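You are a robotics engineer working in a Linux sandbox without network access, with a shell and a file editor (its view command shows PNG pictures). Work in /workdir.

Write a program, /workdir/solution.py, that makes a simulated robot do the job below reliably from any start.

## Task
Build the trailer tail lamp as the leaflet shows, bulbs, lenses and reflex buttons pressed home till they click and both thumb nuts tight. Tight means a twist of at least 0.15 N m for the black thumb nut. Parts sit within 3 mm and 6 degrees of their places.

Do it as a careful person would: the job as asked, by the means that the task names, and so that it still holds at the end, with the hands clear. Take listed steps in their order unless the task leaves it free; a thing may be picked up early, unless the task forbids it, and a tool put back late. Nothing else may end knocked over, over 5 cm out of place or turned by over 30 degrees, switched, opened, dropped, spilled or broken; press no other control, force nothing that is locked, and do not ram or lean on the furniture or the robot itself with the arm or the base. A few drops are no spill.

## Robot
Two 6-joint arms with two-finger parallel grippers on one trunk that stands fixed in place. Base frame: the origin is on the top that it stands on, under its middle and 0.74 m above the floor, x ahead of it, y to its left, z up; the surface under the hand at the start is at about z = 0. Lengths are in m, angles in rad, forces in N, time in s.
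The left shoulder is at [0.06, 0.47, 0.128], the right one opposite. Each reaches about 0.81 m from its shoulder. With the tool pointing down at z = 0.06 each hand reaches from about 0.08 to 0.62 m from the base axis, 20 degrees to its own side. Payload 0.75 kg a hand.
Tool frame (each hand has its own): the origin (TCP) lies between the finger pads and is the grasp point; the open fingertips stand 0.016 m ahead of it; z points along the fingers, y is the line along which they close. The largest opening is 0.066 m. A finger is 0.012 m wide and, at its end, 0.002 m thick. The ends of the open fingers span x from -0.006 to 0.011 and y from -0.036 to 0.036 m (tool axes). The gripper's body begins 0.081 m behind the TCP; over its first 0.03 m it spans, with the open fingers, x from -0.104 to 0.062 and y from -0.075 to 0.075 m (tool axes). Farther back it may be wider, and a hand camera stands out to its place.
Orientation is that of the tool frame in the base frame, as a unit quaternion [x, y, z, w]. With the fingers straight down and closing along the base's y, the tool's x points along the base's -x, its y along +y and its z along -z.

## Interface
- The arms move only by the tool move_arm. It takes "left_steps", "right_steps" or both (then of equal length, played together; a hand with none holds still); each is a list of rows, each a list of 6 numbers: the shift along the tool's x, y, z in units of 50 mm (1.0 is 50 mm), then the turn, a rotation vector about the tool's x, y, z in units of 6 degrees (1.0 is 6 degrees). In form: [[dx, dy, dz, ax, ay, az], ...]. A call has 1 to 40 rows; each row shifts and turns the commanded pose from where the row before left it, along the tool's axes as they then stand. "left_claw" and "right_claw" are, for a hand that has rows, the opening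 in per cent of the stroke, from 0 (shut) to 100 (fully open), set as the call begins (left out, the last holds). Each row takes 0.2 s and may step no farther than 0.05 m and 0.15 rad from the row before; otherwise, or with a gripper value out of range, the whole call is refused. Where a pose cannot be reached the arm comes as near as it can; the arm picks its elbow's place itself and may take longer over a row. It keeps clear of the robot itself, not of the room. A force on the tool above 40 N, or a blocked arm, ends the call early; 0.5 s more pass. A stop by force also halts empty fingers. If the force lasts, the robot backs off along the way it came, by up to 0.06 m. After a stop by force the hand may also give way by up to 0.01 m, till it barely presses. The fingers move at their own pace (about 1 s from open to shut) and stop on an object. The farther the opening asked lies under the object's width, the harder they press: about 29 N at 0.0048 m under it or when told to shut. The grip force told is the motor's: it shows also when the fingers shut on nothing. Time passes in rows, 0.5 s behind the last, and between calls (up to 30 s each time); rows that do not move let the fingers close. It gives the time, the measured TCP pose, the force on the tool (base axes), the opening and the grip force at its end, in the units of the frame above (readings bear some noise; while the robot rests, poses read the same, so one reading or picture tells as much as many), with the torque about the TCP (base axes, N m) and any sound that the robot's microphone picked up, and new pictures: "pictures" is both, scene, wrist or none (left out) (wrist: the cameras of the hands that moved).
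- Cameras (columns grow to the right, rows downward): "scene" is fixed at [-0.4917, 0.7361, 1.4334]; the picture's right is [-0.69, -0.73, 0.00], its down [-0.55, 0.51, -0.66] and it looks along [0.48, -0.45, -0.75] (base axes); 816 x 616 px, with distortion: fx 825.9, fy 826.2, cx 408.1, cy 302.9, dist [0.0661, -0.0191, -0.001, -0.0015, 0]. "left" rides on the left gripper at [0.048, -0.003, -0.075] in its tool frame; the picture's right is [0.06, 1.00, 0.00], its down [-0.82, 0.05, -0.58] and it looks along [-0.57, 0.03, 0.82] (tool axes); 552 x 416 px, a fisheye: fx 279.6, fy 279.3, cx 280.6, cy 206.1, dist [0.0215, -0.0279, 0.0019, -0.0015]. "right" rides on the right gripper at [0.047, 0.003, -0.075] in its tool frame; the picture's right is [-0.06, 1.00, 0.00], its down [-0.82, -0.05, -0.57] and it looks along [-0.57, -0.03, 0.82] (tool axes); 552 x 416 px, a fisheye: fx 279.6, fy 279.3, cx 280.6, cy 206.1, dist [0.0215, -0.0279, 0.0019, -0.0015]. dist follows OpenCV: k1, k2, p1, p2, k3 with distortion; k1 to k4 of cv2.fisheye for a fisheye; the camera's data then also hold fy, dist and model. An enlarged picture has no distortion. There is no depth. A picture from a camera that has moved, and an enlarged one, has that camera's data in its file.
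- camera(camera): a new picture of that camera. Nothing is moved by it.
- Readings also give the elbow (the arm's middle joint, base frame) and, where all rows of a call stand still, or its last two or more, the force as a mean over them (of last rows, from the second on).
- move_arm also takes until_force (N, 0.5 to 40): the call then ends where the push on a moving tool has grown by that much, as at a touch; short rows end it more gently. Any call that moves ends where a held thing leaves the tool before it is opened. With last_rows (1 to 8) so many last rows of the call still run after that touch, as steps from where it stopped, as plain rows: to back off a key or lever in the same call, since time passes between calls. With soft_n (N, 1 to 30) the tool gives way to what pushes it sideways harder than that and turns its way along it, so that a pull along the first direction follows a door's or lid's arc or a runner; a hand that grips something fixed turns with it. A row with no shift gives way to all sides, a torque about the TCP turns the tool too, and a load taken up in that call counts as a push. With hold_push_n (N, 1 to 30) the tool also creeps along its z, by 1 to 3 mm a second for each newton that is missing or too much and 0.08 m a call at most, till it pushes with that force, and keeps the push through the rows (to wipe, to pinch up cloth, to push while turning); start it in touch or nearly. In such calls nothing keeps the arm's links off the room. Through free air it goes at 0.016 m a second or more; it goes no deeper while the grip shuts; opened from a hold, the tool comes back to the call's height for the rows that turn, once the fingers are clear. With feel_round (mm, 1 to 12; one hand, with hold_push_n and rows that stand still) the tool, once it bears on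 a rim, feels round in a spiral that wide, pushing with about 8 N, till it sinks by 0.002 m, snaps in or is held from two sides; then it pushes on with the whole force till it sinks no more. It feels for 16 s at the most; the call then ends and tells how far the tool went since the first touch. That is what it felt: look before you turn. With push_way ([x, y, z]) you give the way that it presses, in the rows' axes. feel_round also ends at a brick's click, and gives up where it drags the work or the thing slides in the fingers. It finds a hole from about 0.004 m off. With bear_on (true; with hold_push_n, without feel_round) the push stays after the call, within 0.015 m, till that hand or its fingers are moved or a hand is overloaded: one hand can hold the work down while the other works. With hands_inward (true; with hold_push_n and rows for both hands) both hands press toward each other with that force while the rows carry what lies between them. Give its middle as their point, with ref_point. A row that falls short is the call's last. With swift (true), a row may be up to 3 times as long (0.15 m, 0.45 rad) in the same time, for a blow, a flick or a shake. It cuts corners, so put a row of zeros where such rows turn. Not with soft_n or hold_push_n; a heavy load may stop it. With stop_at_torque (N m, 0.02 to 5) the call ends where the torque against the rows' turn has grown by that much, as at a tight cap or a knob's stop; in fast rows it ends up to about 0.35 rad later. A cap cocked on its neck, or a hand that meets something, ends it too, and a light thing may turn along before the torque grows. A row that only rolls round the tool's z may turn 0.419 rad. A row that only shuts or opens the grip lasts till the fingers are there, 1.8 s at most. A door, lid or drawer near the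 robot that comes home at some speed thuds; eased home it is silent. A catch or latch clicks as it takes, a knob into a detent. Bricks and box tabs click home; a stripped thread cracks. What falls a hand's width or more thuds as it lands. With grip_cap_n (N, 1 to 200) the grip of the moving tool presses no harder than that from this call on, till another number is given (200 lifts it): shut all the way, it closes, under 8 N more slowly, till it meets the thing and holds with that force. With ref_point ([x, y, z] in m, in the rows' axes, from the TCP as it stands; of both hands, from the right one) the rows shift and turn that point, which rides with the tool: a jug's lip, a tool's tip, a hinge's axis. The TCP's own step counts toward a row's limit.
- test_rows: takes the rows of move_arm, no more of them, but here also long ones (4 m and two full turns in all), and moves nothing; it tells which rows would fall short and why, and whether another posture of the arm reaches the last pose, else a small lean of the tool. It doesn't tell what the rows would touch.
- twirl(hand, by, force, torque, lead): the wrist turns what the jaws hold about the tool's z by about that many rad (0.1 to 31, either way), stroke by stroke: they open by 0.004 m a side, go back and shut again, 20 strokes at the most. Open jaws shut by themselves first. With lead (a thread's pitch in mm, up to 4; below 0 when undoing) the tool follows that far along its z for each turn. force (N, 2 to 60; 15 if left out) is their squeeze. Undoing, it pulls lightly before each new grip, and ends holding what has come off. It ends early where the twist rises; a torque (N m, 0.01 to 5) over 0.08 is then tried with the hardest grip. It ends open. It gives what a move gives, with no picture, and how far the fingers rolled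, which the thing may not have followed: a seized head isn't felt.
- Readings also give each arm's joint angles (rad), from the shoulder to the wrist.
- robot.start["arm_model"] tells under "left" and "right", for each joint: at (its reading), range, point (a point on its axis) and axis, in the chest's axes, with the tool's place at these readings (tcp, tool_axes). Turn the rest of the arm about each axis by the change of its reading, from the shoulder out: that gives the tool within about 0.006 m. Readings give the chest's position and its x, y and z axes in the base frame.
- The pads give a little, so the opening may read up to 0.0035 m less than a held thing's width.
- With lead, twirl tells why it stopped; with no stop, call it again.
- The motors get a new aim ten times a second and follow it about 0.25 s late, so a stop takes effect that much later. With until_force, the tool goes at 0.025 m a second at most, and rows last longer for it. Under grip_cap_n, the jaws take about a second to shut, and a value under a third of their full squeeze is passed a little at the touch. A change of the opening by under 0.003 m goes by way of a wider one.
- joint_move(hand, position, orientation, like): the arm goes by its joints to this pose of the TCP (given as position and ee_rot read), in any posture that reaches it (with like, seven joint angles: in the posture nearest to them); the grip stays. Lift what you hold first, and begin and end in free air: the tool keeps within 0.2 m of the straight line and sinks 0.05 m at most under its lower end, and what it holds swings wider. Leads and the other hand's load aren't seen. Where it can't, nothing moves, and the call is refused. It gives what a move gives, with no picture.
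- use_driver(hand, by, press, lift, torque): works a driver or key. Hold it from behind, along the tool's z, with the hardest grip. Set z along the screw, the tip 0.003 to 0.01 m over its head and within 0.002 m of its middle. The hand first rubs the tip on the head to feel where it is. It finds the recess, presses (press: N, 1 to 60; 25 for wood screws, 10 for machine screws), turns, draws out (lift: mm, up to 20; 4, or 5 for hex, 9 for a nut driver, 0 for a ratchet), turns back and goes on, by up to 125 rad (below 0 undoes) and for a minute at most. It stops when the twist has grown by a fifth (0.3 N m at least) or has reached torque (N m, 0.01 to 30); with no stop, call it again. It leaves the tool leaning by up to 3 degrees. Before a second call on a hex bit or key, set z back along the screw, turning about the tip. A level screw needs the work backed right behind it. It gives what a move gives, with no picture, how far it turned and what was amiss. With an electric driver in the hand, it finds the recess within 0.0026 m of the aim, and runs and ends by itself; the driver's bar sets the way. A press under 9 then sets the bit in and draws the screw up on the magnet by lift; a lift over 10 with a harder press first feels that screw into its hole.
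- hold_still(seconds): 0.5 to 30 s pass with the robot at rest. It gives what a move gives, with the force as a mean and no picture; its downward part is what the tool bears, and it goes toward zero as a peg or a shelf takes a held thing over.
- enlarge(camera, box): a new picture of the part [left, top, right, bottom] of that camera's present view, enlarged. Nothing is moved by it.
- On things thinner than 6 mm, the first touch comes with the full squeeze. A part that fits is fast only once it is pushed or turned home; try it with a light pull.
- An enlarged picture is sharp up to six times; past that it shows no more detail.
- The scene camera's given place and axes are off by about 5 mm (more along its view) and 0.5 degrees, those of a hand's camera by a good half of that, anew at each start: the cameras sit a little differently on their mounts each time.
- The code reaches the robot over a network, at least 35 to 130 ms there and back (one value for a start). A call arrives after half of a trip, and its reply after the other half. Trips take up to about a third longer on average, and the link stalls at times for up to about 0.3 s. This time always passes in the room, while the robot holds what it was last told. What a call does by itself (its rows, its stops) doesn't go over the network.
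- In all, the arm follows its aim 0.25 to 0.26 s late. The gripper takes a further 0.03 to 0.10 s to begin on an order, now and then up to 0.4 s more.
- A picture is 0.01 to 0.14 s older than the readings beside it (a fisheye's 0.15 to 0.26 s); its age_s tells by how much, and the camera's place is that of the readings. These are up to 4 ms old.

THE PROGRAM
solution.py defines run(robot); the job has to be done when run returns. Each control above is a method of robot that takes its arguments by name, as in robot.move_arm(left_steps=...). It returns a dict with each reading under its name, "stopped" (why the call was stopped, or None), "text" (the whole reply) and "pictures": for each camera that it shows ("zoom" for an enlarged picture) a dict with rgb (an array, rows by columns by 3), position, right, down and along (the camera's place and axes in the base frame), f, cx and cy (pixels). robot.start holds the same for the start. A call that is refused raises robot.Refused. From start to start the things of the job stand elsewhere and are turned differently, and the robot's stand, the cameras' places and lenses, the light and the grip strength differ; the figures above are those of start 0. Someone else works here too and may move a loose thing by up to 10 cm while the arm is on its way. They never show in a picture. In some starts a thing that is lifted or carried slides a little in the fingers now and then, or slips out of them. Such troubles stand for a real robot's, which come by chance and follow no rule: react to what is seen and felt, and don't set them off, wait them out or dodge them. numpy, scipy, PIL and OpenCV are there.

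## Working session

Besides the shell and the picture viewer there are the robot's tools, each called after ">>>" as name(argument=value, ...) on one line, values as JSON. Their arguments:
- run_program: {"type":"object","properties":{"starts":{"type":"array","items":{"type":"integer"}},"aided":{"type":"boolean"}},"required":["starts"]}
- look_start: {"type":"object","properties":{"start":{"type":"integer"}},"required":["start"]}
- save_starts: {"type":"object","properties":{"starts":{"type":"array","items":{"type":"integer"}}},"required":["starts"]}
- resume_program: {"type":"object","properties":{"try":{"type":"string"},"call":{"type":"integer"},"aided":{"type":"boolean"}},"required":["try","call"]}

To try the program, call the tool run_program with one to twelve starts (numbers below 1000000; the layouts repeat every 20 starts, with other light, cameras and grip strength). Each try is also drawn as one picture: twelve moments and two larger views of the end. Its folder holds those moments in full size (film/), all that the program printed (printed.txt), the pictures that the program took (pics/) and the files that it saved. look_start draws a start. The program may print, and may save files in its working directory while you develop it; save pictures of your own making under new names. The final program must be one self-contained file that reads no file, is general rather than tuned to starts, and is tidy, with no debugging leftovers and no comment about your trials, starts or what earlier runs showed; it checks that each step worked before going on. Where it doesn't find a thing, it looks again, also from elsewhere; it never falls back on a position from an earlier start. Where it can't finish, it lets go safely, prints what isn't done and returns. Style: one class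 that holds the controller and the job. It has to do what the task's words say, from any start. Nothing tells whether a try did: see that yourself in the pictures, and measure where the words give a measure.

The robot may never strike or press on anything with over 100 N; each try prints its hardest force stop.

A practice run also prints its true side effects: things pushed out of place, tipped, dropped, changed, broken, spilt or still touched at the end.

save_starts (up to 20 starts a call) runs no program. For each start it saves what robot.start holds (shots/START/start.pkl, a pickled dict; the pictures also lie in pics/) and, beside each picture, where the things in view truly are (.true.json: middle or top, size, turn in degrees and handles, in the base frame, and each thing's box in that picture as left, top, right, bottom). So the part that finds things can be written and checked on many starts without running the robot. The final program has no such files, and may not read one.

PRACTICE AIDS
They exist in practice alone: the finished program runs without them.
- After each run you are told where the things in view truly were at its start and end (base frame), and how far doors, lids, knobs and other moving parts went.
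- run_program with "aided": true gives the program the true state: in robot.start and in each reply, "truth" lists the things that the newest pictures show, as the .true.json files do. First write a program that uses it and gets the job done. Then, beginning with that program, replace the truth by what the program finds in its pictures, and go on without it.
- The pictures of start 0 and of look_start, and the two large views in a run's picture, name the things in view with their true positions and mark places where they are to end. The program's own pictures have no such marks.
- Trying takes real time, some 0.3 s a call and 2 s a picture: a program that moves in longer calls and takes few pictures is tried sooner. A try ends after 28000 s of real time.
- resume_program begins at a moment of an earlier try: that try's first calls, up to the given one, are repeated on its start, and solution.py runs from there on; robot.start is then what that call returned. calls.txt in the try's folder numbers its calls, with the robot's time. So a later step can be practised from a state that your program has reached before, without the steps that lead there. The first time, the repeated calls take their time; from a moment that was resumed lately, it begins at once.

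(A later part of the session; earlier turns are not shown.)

```bash
cd /workdir; ls; wc -l src/*.py; cat mk.sh; cat src/10_head.py src/20_math.py
```

```text
__pycache__
dev
exp
lib0.py
mk.sh
pics
runs
shots
solution.py
src
start0
   81 src/10_head.py
  179 src/20_math.py
  158 src/30_motion.py
  329 src/40_eyes.py
  221 src/50_parts.py
  150 src/60_world.py
  154 src/65_plan.py
  180 src/70_job.py
  295 src/80_act.py
    4 src/90_tail.py
 1751 total
#!/bin/bash
# mk.sh [experiment.py]: builds dev/lamp.py; with an experiment, solution.py = lamp + experiment
cd /workdir; cat src/*.py > dev/lamp.py
if [ -n "$1" ]; then (echo "import os; os.environ['OPENBLAS_NUM_THREADS']='1'"; cat dev/lamp.py; echo "import sys; sys.path.insert(0,'/workdir/dev')"; echo "from harness import *"; cat $1) > solution.py; fi
python3 -m py_compile dev/lamp.py solution.py
"""Builds the trailer tail lamp.

Everything is measured with the two hand cameras. The work frame has its origin on the table under
the middle of the lamp housing, x from the labels toward the sockets and z up. A pose is a 4 x 4
matrix; a round part's pose has its origin in the middle of its foot and z along its axis.
"""
import itertools
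from types import SimpleNamespace as Record

import cv2
import numpy as np
from scipy.spatial.transform import Rotation

UP = np.array([0.0, 0.0, 1.0])
JOINTS = [0, 1, 3, 4, 5, 6]  # the third of the seven readings is no joint
# How far each joint trails its aim, in rad; the shoulder's figures are for each metre of reach.
SAG = np.array([0.0002, -0.051, -0.006, 0.0, -0.001, 0.0])
FRICTION = np.array([0.0028, 0.041, 0.008, 0.001, 0.0045, 0.002])
OPEN, TRAVEL = 0.066, 0.14  # the widest gap of the fingers, and the height at which the hands travel
STROKE = 1.2  # how far the fingers can turn a thumb nut beside its lens, in rad
FREE_TURN = 34.5  # how far a thumb nut turns from the stud's tip till it is nearly down, in rad
WIDTHS = (0.003, 0.002, 0.0014, 0.001, 0.0007, 0.0007)  # how far to look for an edge, round by round

# The job board and the housing on it, as (x from, x to, half length in y, top).
BOARD = (-0.190, 0.140, 0.400, 0.009)
APRON = (-0.062, 0.062, 0.140, 0.0177)
BLOCK = (-0.008, 0.056, 0.135, 0.033)
SOCKETS = {"orange": (0.024, 0.072), "red": (0.024, 0.0), "white": (0.024, -0.072)}
STUDS = {"left": (0.024, 0.120), "right": (0.024, -0.120)}
SEATS = {"left": (-0.040, 0.116), "right": (-0.040, -0.116)}

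# The leaflet's steps in their order. Each kind of part is held across its width, at the height
# "hold" over its foot. Its foot passes the first narrow place at "entry" and comes to rest at "home".
STEPS = {
    "bowl": Record(places=SOCKETS, width=0.036, hold=0.0155, entry=0.0477, home=0.0330, clicks=False),
    "bulb": Record(places=SOCKETS, width=0.019, hold=0.0280, entry=0.0477, home=0.0334, clicks=True),
    "lens": Record(places=SOCKETS, width=0.048, hold=0.0230, entry=0.0530, home=0.0335, clicks=True),
    "bezel": Record(places={"middle": (0.024, 0.0)}, width=0.060, hold=0.0035, entry=0.0765, home=0.0372,
                    clicks=False),
    "nut": Record(places=STUDS, width=0.0256, hold=0.0095, entry=0.0550, home=0.0470, clicks=False),
    "button": Record(places=SEATS, width=0.034, hold=0.0120, entry=0.0240, home=0.0185, clicks=True)}

LEAFLET = (0.162, 0.217, 0.76)  # its foot's x, half its width, and how far it leans back per metre
CUPS = [(-0.0757, 0.229, 0.010), (-0.0757, 0.300, 0.010),
        (0.0, 0.204, 0.0125), (0.0, 0.270, 0.0125), (0.0, 0.335, 0.0125)]

# A round part's section in mm, as corners (radius, height, paint of the face that begins there).
# A corner draws a line where the paint changes. "tint" is the part's own colour.
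SECTIONS = {
    "bowl": [(11.2, 0.0, "foot"), (17.8, 0.0, "foot"), (18.0, 20.0, "rim"), (16.9, 20.0, "mirror"),
             (11.2, 1.3, "mirror")],
    "bulb": [(0.0, 0.0, "metal"), (5.9, 0.0, "metal"), (7.5, 1.6, "metal"), (7.5, 14.1, "tint"),
             (9.55, 14.1, "tint"), (9.55, 20.2, "yellow"), (9.55, 22.7, "tint"), (9.55, 27.2, "yellow"),
             (9.55, 29.7, "tint"), (9.55, 34.1, "tint"), (7.5, 37.2, "tint"), (0.0, 37.2, "tint")],
    "lens": [(0.0, 0.0, "tint"), (26.6, 0.0, "tint"), (26.6, 3.6, "tint"), (24.0, 3.6, "tint"),
             (23.5, 37.5, "tint"), (20.6, 43.0, "tint"), (0.0, 43.0, "tint")],
    "nut": [(3.1, 0.0, "black"), (6.8, 0.0, "black"), (6.8, 6.3, "black"), (12.8, 6.3, "black"),
            (12.8, 14.0, "black"), (11.4, 15.5, "black"), (4.1, 15.5, "black"), (3.1, 14.5, "hole")],
    "button": [(0.0, 0.0, "black"), (6.5, 0.0, "black"), (6.5, 7.1, "black"), (17.0, 7.1, "black"),
               (17.0, 16.0, "black"), (15.6, 17.5, "tint"), (11.0, 18.7, "tint"), (0.0, 19.0, "tint")]}
SORTS = {("bowl", None): 3, ("nut", "black"): 2, ("button", "red"): 2,
         **{(kind, colour): 1 for kind in ("bulb", "lens") for colour in SOCKETS}}

# The hand in the tool frame, in mm: a finger's sections as (z, x from, x to, y from, y to) beyond
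# half the opening, and the boxes of the hand's body as (x from, x to, half width, z from, z to).
FINGER = [(16, -2, 9, 0, 2), (-20, -15, 19, 3, 19), (-50, -26, 30, 6, 28), (-75, -20, 22, 8, 28)]
BODY = [(-34, 24, 78, -100, -75), (40, 62, 12, -92, -74), (-110, -65, 27, -135, -96), (-119, -110, 27, -125, -110)]

# The robot's trunk in the base frame, as drums (x, y, radius, top): its foot, and a pole that leans back.
TRUNK = [(0.0, 0.0, 0.055, 0.09), (-0.025, 0.0, 0.05, 0.3)]

# Where the left hand stops to survey its half of the table: x, y, z and yaw in degrees.
SURVEY = [(0.0, 0.08, 0.15, -45), (0.0, 0.11, 0.135, -100), (0.0, 0.06, 0.12, 20), (-0.14, 0.08, 0.17, 0),
          (-0.14, 0.30, 0.17, 0), (-0.04, 0.36, 0.17, 0), (-0.04, 0.20, 0.17, 0), (0.09, 0.10, 0.17, 0),
          (0.08, 0.33, 0.17, 0), (0.19, 0.31, 0.17, 0), (0.0, 0.36, 0.16, -90)]

CELL, CORNER, CELLS = 0.002, np.array([-0.30, -0.62]), (340, 620)  # the grid of the maps

COLOURS = {"grey": (125, 135, 150), "black": (45, 45, 50), "wood": (185, 160, 120),
           "mat": (75, 110, 90), "red": (190, 40, 45), "orange": (215, 125, 35),
           "white": (215, 215, 215), "hole": (15, 15, 15)}


class LampBuilder:
    """The controller of the two arms, their eyes, and the job."""

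    def __init__(self, robot):
        self.robot = robot
        self.reply = robot.start
        self.arms = [self.make_arm(name) for name in ("left", "right")]
        self.shapes = {kind: self.make_shape(kind) for kind in SECTIONS}
        for kind in ("housing", "bezel", "leaflet"):
            self.shapes[kind] = Record(outline=getattr(self, kind + "_outline"), middle=np.zeros(3))
        self.housing = Record(kind="housing", pose=np.eye(4))
        self.leaflet = Record(kind="leaflet", pose=self.pose(place=(LEAFLET[0], 0.0, 0.0)))
        self.things = []
        self.mat_colours = [COLOURS["mat"]]
        self.clicks = 0  # the clicks heard and not yet put down to a part, less the pops of parts coming loose
        self.whereabouts = {}
        self.settled = False

    # ------------------------------------------------------------------ geometry

    @staticmethod
    def pose(rotation=np.eye(3), place=(0.0, 0.0, 0.0)):
        result = np.eye(4)
        result[:3, :3], result[:3, 3] = rotation, place
        return result

    @staticmethod
    def turn(vector):
        return cv2.Rodrigues(np.asarray(vector, float))[0]

    @staticmethod
    def unit(vectors):
        vectors = np.asarray(vectors, float)
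        return vectors / (np.linalg.norm(vectors, axis=-1, keepdims=True) + 1e-12)

    @staticmethod
    def apply(pose, points):
        return np.asarray(points) @ pose[:3, :3].T + pose[:3, 3]

    @staticmethod
    def difference(a, b):
        """The shift and the rotation vector that take pose b to pose a."""
        return np.r_[a[:3, 3] - b[:3, 3], Rotation.from_matrix(a[:3, :3] @ b[:3, :3].T).as_rotvec()]

    def nudged(self, pose, step):
        return self.pose(self.turn(step[3:]) @ pose[:3, :3], pose[:3, 3] + step[:3])

    def shifted(self, pose, shift):
        return self.pose(pose[:3, :3], pose[:3, 3] + shift)

    def downward(self, place, yaw, lean=0.0):
        """A tool pose: the camera looks toward yaw, and the fingers lean that way from upright."""
        rotation = self.turn(yaw * UP) @ self.turn((0.0, np.pi - lean, 0.0))
        return self.pose(rotation, place)

    # ------------------------------------------------------------------ kinematics

    def make_arm(self, name):
        start = self.robot.start
        model, chest = start["arm_model"][name], np.array(start["chest position"])
        axes = Rotation.from_matrix(np.array(model["tool_axes"]).T).as_matrix()
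        arm = Record(
            name=name, zero=np.array(model["at"])[JOINTS], limits=np.array(model["range"])[JOINTS],
            points=np.array(model["point"])[JOINTS] + chest,
            axes=self.unit(np.array(model["axis"])[JOINTS]),
            home=self.pose(axes, model["tcp"] + chest), base=np.eye(4), error=np.zeros(22), spread=None,
            sightings=[], held=None, grip=None, way_back=None, gain=1.0, parked=False, synced=False)
        arm.q, arm.aim = arm.zero.copy(), arm.home.copy()
        arm.mount = np.linalg.inv(arm.home) @ self.told_camera(start["pictures"][name])
        return arm

    def chain(self, arm, q):
        """The tool pose in the base frame as the motors tell it, and its Jacobian."""
        link, points, axes = np.eye(4), np.zeros((6, 3)), np.zeros((6, 3))
        for i in range(6):
            points[i], axes[i] = self.apply(link, arm.points[i]), link[:3, :3] @ arm.axes[i]
            rotation = self.turn(arm.axes[i] * (q[i] - arm.zero[i]))
            link = link @ self.pose(rotation, arm.points[i] - rotation @ arm.points[i])
        tool = link @ arm.home
        return tool, np.vstack([np.cross(axes, tool[:3, 3] - points).T, axes.T])

    def bend(self, arm, q, error):
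        """How far the links stand from their motors: offsets, and sag under the hand's weight."""
        tool, jacobian = self.chain(arm, q)
        lever = jacobian[2] - 0.12 * (jacobian[3] * tool[1, 2] - jacobian[4] * tool[0, 2])
        return error[:6] + np.r_[0.0, error[6:10], 0.0] * lever

    def stand(self, arm, error=None):
        """The pose of the robot's base in the work frame, as this arm has found it."""
        error = arm.error if error is None else error
        return arm.base @ self.pose(self.turn(error[13:16]), error[10:13])

    def tool_at(self, arm, q=None, error=None):
        """The true tool pose in the work frame."""
        q, error = arm.q if q is None else q, arm.error if error is None else error
        return self.stand(arm, error) @ self.chain(arm, q + self.bend(arm, q, error))[0]

    def mount_of(self, arm, error=None):
        """The true pose of the hand's camera in the tool frame."""
        return self.nudged(arm.mount, (arm.error if error is None else error)[16:])

    def invert(self, arm, tool, q):
        """Joint angles near q for a tool pose in the base frame, or None."""
        for _ in range(25):
            now, jacobian = self.chain(arm, q)
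            miss = self.difference(tool, now)
            if np.abs(miss).max() < 2e-6:
                return q
            step = np.linalg.solve(jacobian.T @ jacobian + 1e-7 * np.eye(6), jacobian.T @ miss)
            q = q + step * min(1.0, 0.5 / np.abs(step).max())
        return None

    def solve(self, arm, tool):
        """The motor angles that truly put the tool at a pose of the work frame, or None."""
        if self.stretch(arm, tool) > 0.597:
            return None
        tool = np.linalg.inv(self.stand(arm)) @ tool
        heading, roll = self.bearing(tool, arm.points[1])
        first_heading, first_roll = self.bearing(arm.home, arm.points[1])
        q = arm.zero.copy()
        q[0] += (heading - first_heading) * np.sign(arm.axes[0, 2])
        q[5] += (roll - first_roll) * np.sign(arm.axes[5, 2])
        q = self.invert(arm, tool, q)
        if q is None:
            return None
        q = q - self.bend(arm, q, arm.error)
        inside = (q > arm.limits[:, 0] + 0.06).all() and (q < arm.limits[:, 1] - 0.06).all()
        return q if inside else None

    @staticmethod
    def bearing(tools, shoulder):
        """For tool poses: the heading of the arm, and the tool's yaw from that."""
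        way = tools[..., :3, 3] - 0.2 * tools[..., :3, 2] - shoulder
        heading = np.arctan2(way[..., 1], way[..., 0])
        across = tools[..., :3, 1] - tools[..., 2:3, 1] * (tools[..., :3, 2] - UP) / (tools[..., 2:3, 2] - 1.0)
        return heading, (np.arctan2(-across[..., 0], across[..., 1]) - heading + np.pi) % (2 * np.pi) - np.pi

    def shoulder(self, arm):
        return self.apply(self.stand(arm), arm.points[1])

    def stretch(self, arm, tools):
        """The distance from shoulder to wrist; the arm is straight at 0.606 m."""
        return np.linalg.norm(tools[..., :3, 3] - 0.2 * tools[..., :3, 2] - self.shoulder(arm), axis=-1)

    def calibrate(self, arm):
        """Fits joint offsets, sag, stand and camera mount to all that the camera has measured."""
        usual = np.r_[0.0 * np.ones(6), 0.003, 0.012, 0.0, 0.005, np.zeros(12)]
        scatter = np.r_[[0.01] * 3, [0.04] * 3, 0.005, 0.008, 0.02, 0.02,
                        0.03, 0.03, 0.003, 0.006, 0.006, 0.1, [0.004] * 3, [0.006] * 3]

        def misses(error, sighting):
            camera = self.mount_of(arm, error)
            if sighting.q is not None:
                camera = self.tool_at(arm, sighting.q, error) @ camera
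            return sighting.root @ self.difference(camera, sighting.camera)

        for again in (False, True, True):
            normal, pull = np.diag(scatter ** -2), (usual - arm.error) / scatter ** 2
            for sighting in arm.sightings:
                miss = misses(arm.error, sighting)
                if sighting.slope is None or np.abs(arm.error - sighting.taken_at).max() > 0.01:
                    sighting.taken_at = arm.error
                    sighting.slope = np.array([misses(arm.error + 1e-6 * e, sighting) - miss
                                               for e in np.eye(22)]).T / 1e-6
                weight = 1.0 / (1.0 + again * miss @ miss / 12.0)
                normal += weight * sighting.slope.T @ sighting.slope
                pull -= weight * sighting.slope.T @ miss
            arm.spread = np.linalg.inv(normal)
            arm.error = arm.error + arm.spread @ pull

    def doubt(self, arm, q):
        """The covariance of the camera's pose that the calibration leaves at these angles."""
        def camera(error):
            return self.tool_at(arm, q, error) @ self.mount_of(arm, error)
        middle = camera(arm.error)
        slope = np.array([self.difference(camera(arm.error + 1e-6 * e), middle) for e in np.eye(22)]) / 1e-6
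        return slope.T @ arm.spread @ slope + np.diag([0.0005 ** 2] * 3 + [0.0015 ** 2] * 3)
```

```bash
cd /workdir; cat src/30_motion.py src/80_act.py
```

```text
    # ------------------------------------------------------------------ motion

    def call(self, control, **arguments):
        """Calls one of the robot's controls and takes in its readings and sounds."""
        reply = getattr(self.robot, control)(**arguments)
        self.settled = control in ("hold_still", "camera", "enlarge")
        heard = str(reply.get("heard"))
        self.clicks += heard.count("snap") + heard.count("click") - heard.count("pop")
        if "left_joint angles" in reply:
            self.read(reply)
        return reply

    def read(self, reply):
        self.reply = reply
        for arm in self.arms:
            q = np.array(reply[arm.name + "_joint angles"])[JOINTS]
            tool, jacobian = self.chain(arm, q)
            slope, miss = jacobian[:3], reply[arm.name + "_position"] - tool[:3, 3]
            arm.q = q + slope.T @ np.linalg.solve(slope @ slope.T + 0.01 * np.eye(3), miss)

    def settle(self):
        """Lets the arms come to rest, for they creep on after a move and the pictures lag."""
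        if not self.settled:
            self.call("hold_still", seconds=0.5)

    def opening(self, arm):
        return self.reply[arm.name + "_opening"]

    def play(self, arm, aims, gap=None, **options):
        """Sends the arm through aims in the base frame, a row each, with the fingers set to a gap.

        Tells whether it ran to the end.
        """
        rows, ends, arm.parked = [], [arm.aim], False
        for aim in aims:
            step = np.linalg.inv(ends[-1]) @ aim
            shift, spin = step[:3, 3].round(4), Rotation.from_matrix(step[:3, :3]).as_rotvec().round(4)
            rows.append([float(value) for value in np.r_[shift / 0.05, np.degrees(spin) / 6.0]])
            ends.append(ends[-1] @ self.pose(self.turn(spin), shift))  # the robot counts in 0.1 mm
        if gap is not None:
            options[arm.name + "_claw"] = float(min(100.0, 100.0 * gap / OPEN))
        for first in range(0, len(rows), 40):
            options[arm.name + "_steps"] = rows[first:first + 40]
            reply = self.call("move_arm", pictures="none", **options)
            arm.aim = ends[min(first + 40, len(rows))]
            if reply["stopped"] or "out of reach" in reply["text"]:
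                arm.aim, arm.synced = self.resting_aim(arm, arm.q), False
                return False
        return True

    def set_fingers(self, arm, gap, rows=4):
        return self.play(arm, [arm.aim] * rows, gap)

    def sync(self, arm):
        """Makes the pose that the arm aims at a known one, by a move to where it already is."""
        place, rotation = self.reply[arm.name + "_position"], self.reply[arm.name + "_ee_rot"]
        try:
            self.call("joint_move", hand=arm.name, position=place, orientation=rotation)
        except self.robot.Refused:
            return
        arm.aim, arm.synced = self.pose(Rotation.from_quat(rotation).as_matrix(), place), True

    def line(self, start, end, pace):
        """Poses along a straight way, at most pace apart."""
        step = self.difference(end, start)
        count = int(max(np.linalg.norm(step[:3]) / pace, np.linalg.norm(step[3:]) / 0.13)) + 1
        return [self.nudged(start, step * (i + 1) / count) for i in range(count)]

    def arc(self, arm, start, end, pace):
        """Poses along a way round the arm's shoulder, on which the wrist does not wind up."""
        def polar(tool):
            way = tool[:3, 3] - arm.points[1]
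            heading, roll = self.bearing(tool, arm.points[1])
            lean = self.turn(-heading * UP) @ tool[:3, :3] @ self.downward(UP, roll)[:3, :3].T
            return np.r_[np.hypot(*way[:2]), np.arctan2(way[1], way[0]), way[2], heading, roll,
                         Rotation.from_matrix(lean).as_rotvec()]

        def tool_from(p):
            place = arm.points[1] + (p[0] * np.cos(p[1]), p[0] * np.sin(p[1]), p[2])
            return self.pose(self.turn(p[3] * UP) @ self.turn(p[5:]) @ self.downward(UP, p[4])[:3, :3], place)

        first = polar(start)
        change = polar(end) - first
        length = np.linalg.norm((change[0], change[1] * max(first[0], first[0] + change[0]), change[2]))
        angle = abs(change[3] + change[4]) + np.linalg.norm(change[5:]) + 0.5 * abs(change[3])
        count = int(max(length / pace, angle / 0.135)) + 1
        return [tool_from(first + change * (i + 1) / count) for i in range(count)]

    def lead(self, arm, q, way=0.0):
        """How far the joints' aims must run ahead of angles that they come to along a way (-1 to 1)."""
        lead = SAG + FRICTION * way
        lead[1] *= -self.chain(arm, q)[1][2, 1]
        return lead

    def resting_aim(self, arm, q):
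        """The aim at which the arm stays at these angles with no help from friction."""
        return self.chain(arm, q + self.lead(arm, q))[0]

    def swing(self, arm, tools, gap=None, pace=0.04):
        """A coarse move through free air by way of these tool poses."""
        aims = [arm.aim]
        for tool in tools:
            q = self.solve(arm, self.reachable(arm, tool))
            if q is None:
                return False
            aims += self.arc(arm, aims[-1], self.resting_aim(arm, q), pace)
        return self.play(arm, aims[1:] + aims[-1:], gap)

    def glide(self, arm, tool, pace=0.008, gap=None):
        """A straight move, each joint led by as much as its friction and its load hold it back."""
        goal = self.solve(arm, self.reachable(arm, tool, 0.595))
        if goal is None:
            return False
        lead = self.lead(arm, goal, np.clip((goal - arm.q) / (0.0006, 0.003, 0.002, 0.004, 0.002, 0.004), -1, 1))
        aims = self.line(self.chain(arm, arm.q + lead)[0], self.chain(arm, goal + lead)[0], pace)
        return self.play(arm, self.line(arm.aim, aims[0], 0.04) + aims[1:], gap)

    def side(self, arm):
        return np.sign(arm.points[0, 1])

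    def other(self, arm):
        return self.arms[arm is self.arms[0]]

    def reachable(self, arm, tool, limit=0.588):
        """The pose, drawn toward the arm's shoulder as far as it takes to be in reach."""
        inward = self.unit((self.shoulder(arm) - tool[:3, 3]) * (1, 1, 0))
        for _ in range(150):
            if self.stretch(arm, tool) <= limit:
                break
            tool = self.shifted(tool, 0.002 * inward)
        return tool

    def climb(self, tool):
        """The poses from a tool pose up to the height of travel and clear of the leaflet."""
        rise = max(TRAVEL - tool[2, 3], 0.0)
        poses = [self.shifted(tool, up * UP) for up in np.linspace(0.0, rise, int(np.ceil(rise / 0.035)) + 1)]
        return poses + [self.shifted(poses[-1], (0.15 - tool[0, 3], 0.0, 0.0))] * int(tool[0, 3] > 0.15)

    def travel(self, arm, tool, gap=None):
        """Moves up, across and down to a pose, once the other arm is out of the way."""
        if not self.other(arm).parked:
            self.park(self.other(arm))
        for _ in range(2):
            if not arm.synced:
                self.swing(arm, self.climb(self.tool_at(arm)))
                self.sync(arm)
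            arrived = self.swing(arm, self.climb(self.tool_at(arm))[1:] + self.climb(tool)[::-1], gap)
            self.check_hold(arm)
            if arrived:
                return
        raise RuntimeError(f"the {arm.name} hand does not get where it should")

    def park(self, arm):
        rest = self.stand(arm) @ self.downward((0.28, 0.50 * self.side(arm), 0.2), 0.0)
        self.swing(arm, (self.climb(self.tool_at(arm))[1:] if arm.sightings else []) + [rest])
        self.sync(arm)
        arm.parked = True

    # ------------------------------------------------------------------ handling parts

    def lower(self, arm, tool, heights, way=UP):
        """Glides toward a pose by these stages, unless it is held up. Returns the height it is left at."""
        for height in heights:
            self.glide(arm, self.shifted(tool, height * way))
            left = self.difference(self.tool_at(arm), tool)[:3] @ way
            if left - height > 0.0042 and height < 0.03:
                break
        return left

    def check_hold(self, arm):
        """Makes sure that a part that the arm carries is still between its fingers."""
        thing = arm.held
        if thing:
            thing.pose = self.tool_at(arm) @ arm.grip
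            if self.opening(arm) < 0.4 * STEPS[thing.kind].width:
                arm.held = None
                self.forget(thing)
                raise RuntimeError(f"the {thing.kind} has slipped out of the fingers")

    def check_grip(self, arm):
        """Measures how a held part lies between the fingers."""
        self.settle()
        self.check_hold(arm)
        thing, tool = arm.held, self.tool_at(arm)
        view = self.look_at(arm, thing, 0.015 + 0.7 * STEPS[thing.kind].width)
        turns = (0.01, 0.05, 0.03) if thing.kind == "bezel" else (0.01, 0.1, 0.01)
        prior = self.prior((0.002, 0.0003, 0.002), turns, tool[:3, :3])
        fits = [self.fit(self.twin(thing, slide * tool[:3, 2]), [view], WIDTHS, prior)
                for slide in (0.0, 0.004, -0.004, 0.008)]
        best = max(fits, key=lambda fit: fit.edges + 0.03 * (fit is fits[0]))
        if best.edges > 0.55:
            thing.pose, arm.grip = best.pose, np.linalg.inv(tool) @ best.pose

    def check_seat(self, arm, thing):
        """Tells whether a part that the hand has just left is seen to be home."""
        view = self.look_at(arm, thing, 0.04)
        self.blank_out(view, [other for other in self.things if other.kind == "lens" and other is not thing])
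        prior = self.prior((0.001, 0.001, 0.003), [0.06] * 3)
        fits = [self.fit(self.twin(thing, rise * UP), [view], WIDTHS, prior) for rise in (0.0, 0.007, 0.014)]
        best = max(fits, key=lambda fit: fit.edges + 0.05 * (fit is fits[0]))
        return best.edges > 0.3 and abs(best.pose[2, 3] - thing.pose[2, 3]) < 0.005 and best.pose[2, 2] > 0.985

    def pick(self, move):
        """Takes a part up, after a last look from just above it."""
        arm, thing, step = move.arm, move.thing, STEPS[move.thing.kind]
        way = self.unit(UP - move.pick[2, 1] * move.pick[:3, 1])
        self.travel(arm, self.shifted(move.pick, 0.07 * way), self.gap_for(thing.kind))
        self.lower(arm, move.pick, (0.047, 0.037), way)
        grip = np.linalg.inv(move.pick) @ thing.pose
        self.fit(thing, [self.look_at(arm, thing, 0.04)], WIDTHS, self.prior((0.002, 0.002, 0.0007), [0.015] * 3))
        if thing.score < 0.45:
            self.forget(thing)
            raise RuntimeError(f"the {thing.kind} is no longer where it was")
        tool = thing.pose @ np.linalg.inv(grip)
        height = self.lower(arm, tool, (0.022, 0.009, 0.0), way)
        if height > 0.002:
            height = self.lower(arm, tool, (-0.0005,), way)
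        if height < 0.004:
            self.set_fingers(arm, 0.0, 6)
        if abs(self.opening(arm) - step.width + 0.001) > 0.003 or height >= 0.004:
            self.let_go(arm, thing.kind, way)
            raise RuntimeError(f"the fingers have missed the {thing.kind}")
        grip = np.linalg.inv(self.tool_at(arm)) @ thing.pose
        squared = self.turn((np.arcsin(grip[1, 2]) * self.unit(np.cross((0, 1, 0), grip[:3, 2])))) @ grip[:3, :3]
        pads = self.apply(grip, step.hold * UP) * (1, 0, 1)
        arm.held, arm.grip = thing, self.pose(squared, pads - step.hold * squared[:, 2])
        arm.way_back = Record(arm=arm, put=tool, end=thing.pose)
        self.glide(arm, self.shifted(self.tool_at(arm), 0.045 * way), 0.012)
        self.check_hold(arm)

    def let_go(self, arm, kind, way=UP):
        """Takes the load off the hand, opens it and draws it up."""
        self.glide(arm, self.tool_at(arm))
        self.set_fingers(arm, self.gap_for(kind), 3)
        arm.held = None
        self.glide(arm, self.shifted(self.tool_at(arm), 0.04 * way), 0.01)

    def aligned(self, arm, tool, end):
        """The tool pose nearest to this one that brings the held part to an end pose."""
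        part = (tool @ arm.grip)[:3, :3]
        across = np.cross(part[:, 2], end[:3, 2])
        part = self.turn(np.arctan2(np.linalg.norm(across), part[:, 2] @ end[:3, 2]) * self.unit(across)) @ part
        if arm.held.kind == "bezel":
            part = end[:3, :3] @ self.turn(np.pi * (part[:, 0] @ end[:3, 0] < 0) * UP)
        return self.pose(part, end[:3, 3]) @ np.linalg.inv(arm.grip)

    def set_down(self, move):
        """Stands or lays the held part on the table."""
        arm, thing = move.arm, move.arm.held
        self.travel(arm, self.shifted(move.put, 0.07 * UP))
        self.check_grip(arm)
        tool = self.aligned(arm, move.put, move.end)
        self.lower(arm, tool, (0.04, 0.02, 0.007, -0.0015))
        self.check_hold(arm)
        self.let_go(arm, thing.kind)

    def press(self, arm, tool, depths):
        """Pushes down past a pose, deeper and deeper, till a click is heard."""
        for depth in depths:
            if self.clicks > 0 or self.reply[arm.name + "_wrist_force"][2] > 30.0:
                break
            self.glide(arm, self.shifted(tool, -depth * UP), 0.003)

    def push_home(self, thing):
        """Presses a part that sits in its slot with the tips of the shut fingers. Tells whether it clicked."""
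        arm, rotation = thing.move.arm, thing.move.put[:3, :3]
        self.sight_lamp(arm, thing.move.put)
        top = self.apply(thing.pose, 2 * self.shapes[thing.kind].middle)
        tips = [rotation @ (x, 0.0, 0.016) for x in (-0.0017, 0.0085)]
        tool = self.pose(rotation, top - np.mean(tips, axis=0) + abs(tips[0][2] - tips[1][2]) / 2 * UP)
        self.set_fingers(arm, 0.0, 5)
        self.clicks = 0
        self.lower(arm, tool, (0.035, 0.018, 0.008, 0.0))
        self.press(arm, tool, np.arange(0.003, 0.017, 0.0025))
        self.glide(arm, self.shifted(tool, 0.03 * UP))
        return self.clicks > 0

    def insert(self, move):
        """Brings the held part into its slot and home."""
        arm, thing, step = move.arm, move.thing, STEPS[move.thing.kind]
        entry = step.entry - step.home
        above = [height for height in (entry + 0.026, entry + 0.013, entry + 0.004) if height < 0.09 - step.home]
        for aside in np.vstack([np.zeros((2, 3)), self.circle(0.0018, 0.0, 5)]):
            self.sight_lamp(arm, move.put)
            self.check_grip(arm)
            tool = self.shifted(self.aligned(arm, move.put, self.seat(move.slot)), aside)
            if tool[:3, 2] @ move.put[:3, 2] < 0.95 or self.solve(arm, tool) is None:
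                raise RuntimeError(f"the {thing.kind} sits badly between the fingers")
            self.glide(arm, self.shifted(tool, (0.092 - step.home) * UP), 0.02)
            self.clicks *= not step.clicks
            height = self.lower(arm, tool, above + list(np.arange(entry - 0.005, 0.001, -0.006)) + [-0.002])
            self.check_hold(arm)
            if height < 0.0035 or self.clicks > 0:
                break
            self.glide(arm, self.shifted(tool, (entry + 0.025) * UP))
        else:
            raise RuntimeError(f"the {thing.kind} does not go in")
        if step.clicks:
            self.press(arm, tool, (0.004, 0.006, 0.008))
        self.let_go(arm, thing.kind)
        thing.slot, thing.pose, thing.move = move.slot, self.seat(move.slot), move
        thing.done, thing.snug, thing.turned = False, False, 0.0
        seen = self.check_seat(arm, thing)
        if not (self.clicks > 0 or (seen and (not step.clicks or self.push_home(thing)))):
            thing.slot = None
            raise RuntimeError(f"the {thing.kind} has not gone home")
        thing.done, self.clicks = thing.kind != "nut", min(self.clicks, 0)

    # ------------------------------------------------------------------ the thumb nuts

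    def rolled(self, tool, angles):
        return [tool @ self.pose(self.turn(angle * UP)) for angle in angles]

    def reach_nut(self, nut):
        """Puts open fingers round a nut on its stud. Returns the arm and the pose at which a stroke begins."""
        arm = self.nearest_arm(nut.pose[:3, 3])

        def over_nut():
            yaw = np.arctan2(*self.housing.pose[1::-1, 0]) - np.sign(STUDS[nut.slot[1]][1]) * np.pi / 2
            return self.downward(self.apply(self.housing.pose, (*STUDS[nut.slot[1]], 0.064)), yaw + STROKE / 2)

        self.sight_lamp(arm, over_nut())
        tool = over_nut()
        self.glide(arm, self.shifted(tool, 0.055 * UP), 0.02, self.gap_for("nut"))
        if self.solve(arm, tool) is None or self.lower(arm, tool, (0.035, 0.02, 0.008, 0.0)) > 0.004:
            self.let_go(arm, "nut")
            raise RuntimeError("the fingers do not get round the nut")
        return arm, tool

    def stroke(self, arm, tool, rows=8, squeeze=200, push=False):
        """Turns a nut on by a stroke, or till the fingers slip, and takes them back. Returns the twist."""
        if np.abs(self.difference(self.tool_at(arm), tool)[:3]).max() > 0.0022:
            self.glide(arm, tool)
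        start = rest = self.resting_aim(arm, self.solve(arm, tool))
        if push:
            self.set_fingers(arm, 0.0, 3)
            self.glide(arm, self.shifted(tool, -0.0015 * UP))
            start = arm.aim
        angles = np.r_[np.zeros(2 if squeeze == 200 else 7), np.linspace(0.0, STROKE, rows + 1), STROKE]
        whole = self.play(arm, self.rolled(start, angles), 0.0, grip_cap_n=squeeze)
        twist = self.reply[arm.name + "_torque"][2]
        whole &= abs(self.opening(arm) - STEPS["nut"].width) < 0.004
        angles = np.r_[STROKE, np.linspace(STROKE, 0.0, 5)]
        if not (whole and self.play(arm, self.rolled(rest, angles), STEPS["nut"].width + 0.006, grip_cap_n=200)):
            self.play(arm, [arm.aim], grip_cap_n=200)
            self.let_go(arm, "nut")
            raise RuntimeError("the fingers have lost the nut")
        return twist

    def run_down(self, nut):
        """Runs a nut down to the bezel, the last way with so light a grip that it clamps nothing yet."""
        arm, tool = self.reach_nut(nut)
        while nut.turned < FREE_TURN + 5.0:
            twist = self.stroke(arm, tool, squeeze=200 if nut.turned < FREE_TURN else 7, push=nut.turned < 2.0)
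            nut.turned += STROKE
            if twist > 0.15:
                break
        nut.snug = True
        self.let_go(arm, "nut")

    def tighten(self, nut):
        """Turns a nut on with the hardest grip till the fingers slip on it, stroke after stroke."""
        arm, tool = self.reach_nut(nut)
        twists = [0.0] * 4
        while not nut.done and len(twists) < 16:
            twists.append(self.stroke(arm, tool, 30 if twists[-1] > 0.1 else 12))
            nut.done = min(twists[-2:]) > 0.23 or (min(twists[-4:]) > 0.11 and np.mean(twists[-4:]) > 0.16)
        self.let_go(arm, "nut")
        if not nut.done:
            nut.snug, nut.turned = False, 0.0
            raise RuntimeError("the nut does not get tight")

    def fasten(self, nuts):
        """Tightens the nuts in turn, and presses a lens home again if one was heard to come loose."""
        for nut in sorted(nuts, key=lambda nut: self.nearest_arm(nut.pose[:3, 3]).parked):
            self.tighten(nut)
        if self.clicks < 0:
            any(self.push_home(thing) for thing in self.things if thing.kind == "lens")
            self.clicks = 0

    # ------------------------------------------------------------------ the job

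    def open_slots(self):
        """The slots that are not done yet, in the leaflet's order."""
        done = [thing.slot for thing in self.things if thing.slot and thing.done]
        return [(kind, name) for kind, step in STEPS.items() for name in step.places if (kind, name) not in done]

    def next_move(self, slots):
        """The best move toward filling one of these slots."""
        pairs = [(thing, slot) for thing in self.things for slot in slots if thing.kind == slot[0] and not thing.slot
                 and (thing.colour == slot[1] or thing.kind not in ("bulb", "lens"))]
        pairs.sort(key=lambda pair: (min(self.direct_move(*pair).cost, 10.0),
                                     np.linalg.norm(pair[0].pose[:3, 3] - self.seat(pair[1])[:3, 3])))
        for thing, slot in pairs:
            if not self.measure(self.nearest_arm(thing.pose[:3, 3]), thing):
                self.forget(thing)
                raise RuntimeError(f"the {thing.kind} is no longer where it was")
            move = self.plan(thing, slot)
            if move:
                return move
        raise RuntimeError(f"no {slots[0][0]} can be taken")

    def advance(self):
        """Does the next thing that the job needs."""
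        kind = self.open_slots()[0][0]
        slots = [slot for slot in self.open_slots() if slot[0] == kind]
        begun = [thing for thing in self.things if thing.slot in slots]
        for thing in begun:
            if kind != "nut":
                thing.slot = None
            elif not thing.snug:
                return self.run_down(thing)
        slots = [slot for slot in slots if slot not in [thing.slot for thing in begun]]
        if not slots:
            return self.fasten(begun)
        if self.whereabouts or kind in dict(self.missing()):
            self.search()
        move = self.next_move(slots)
        self.pick(move)
        if move.slot:
            self.insert(move)
        else:
            self.set_down(move)

    def empty_hands(self):
        """Puts what a hand still holds back where it was taken."""
        for arm in self.arms:
            if arm.held:
                self.set_down(arm.way_back)

    def attempt(self, action):
        """Tells whether an action went through; if not, prints what stopped it."""
        try:
            action()
        except (RuntimeError, self.robot.Refused) as trouble:
            print(f"Trouble: {trouble}.")
            return False
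        return True

    def run(self):
        troubles = 0
        if self.attempt(self.get_bearings):
            for _ in range(80):
                if not self.open_slots() or troubles > 12:
                    break
                troubles += not (self.attempt(self.empty_hands) and self.attempt(self.advance))
        self.attempt(self.empty_hands)
        for arm in self.arms:
            if not arm.parked:
                self.attempt(lambda: self.park(arm))
        left = ", ".join(f"{name} {kind}" for kind, name in self.open_slots())
        print(f"Not done: {left}." if left else "The lamp is built.")
```

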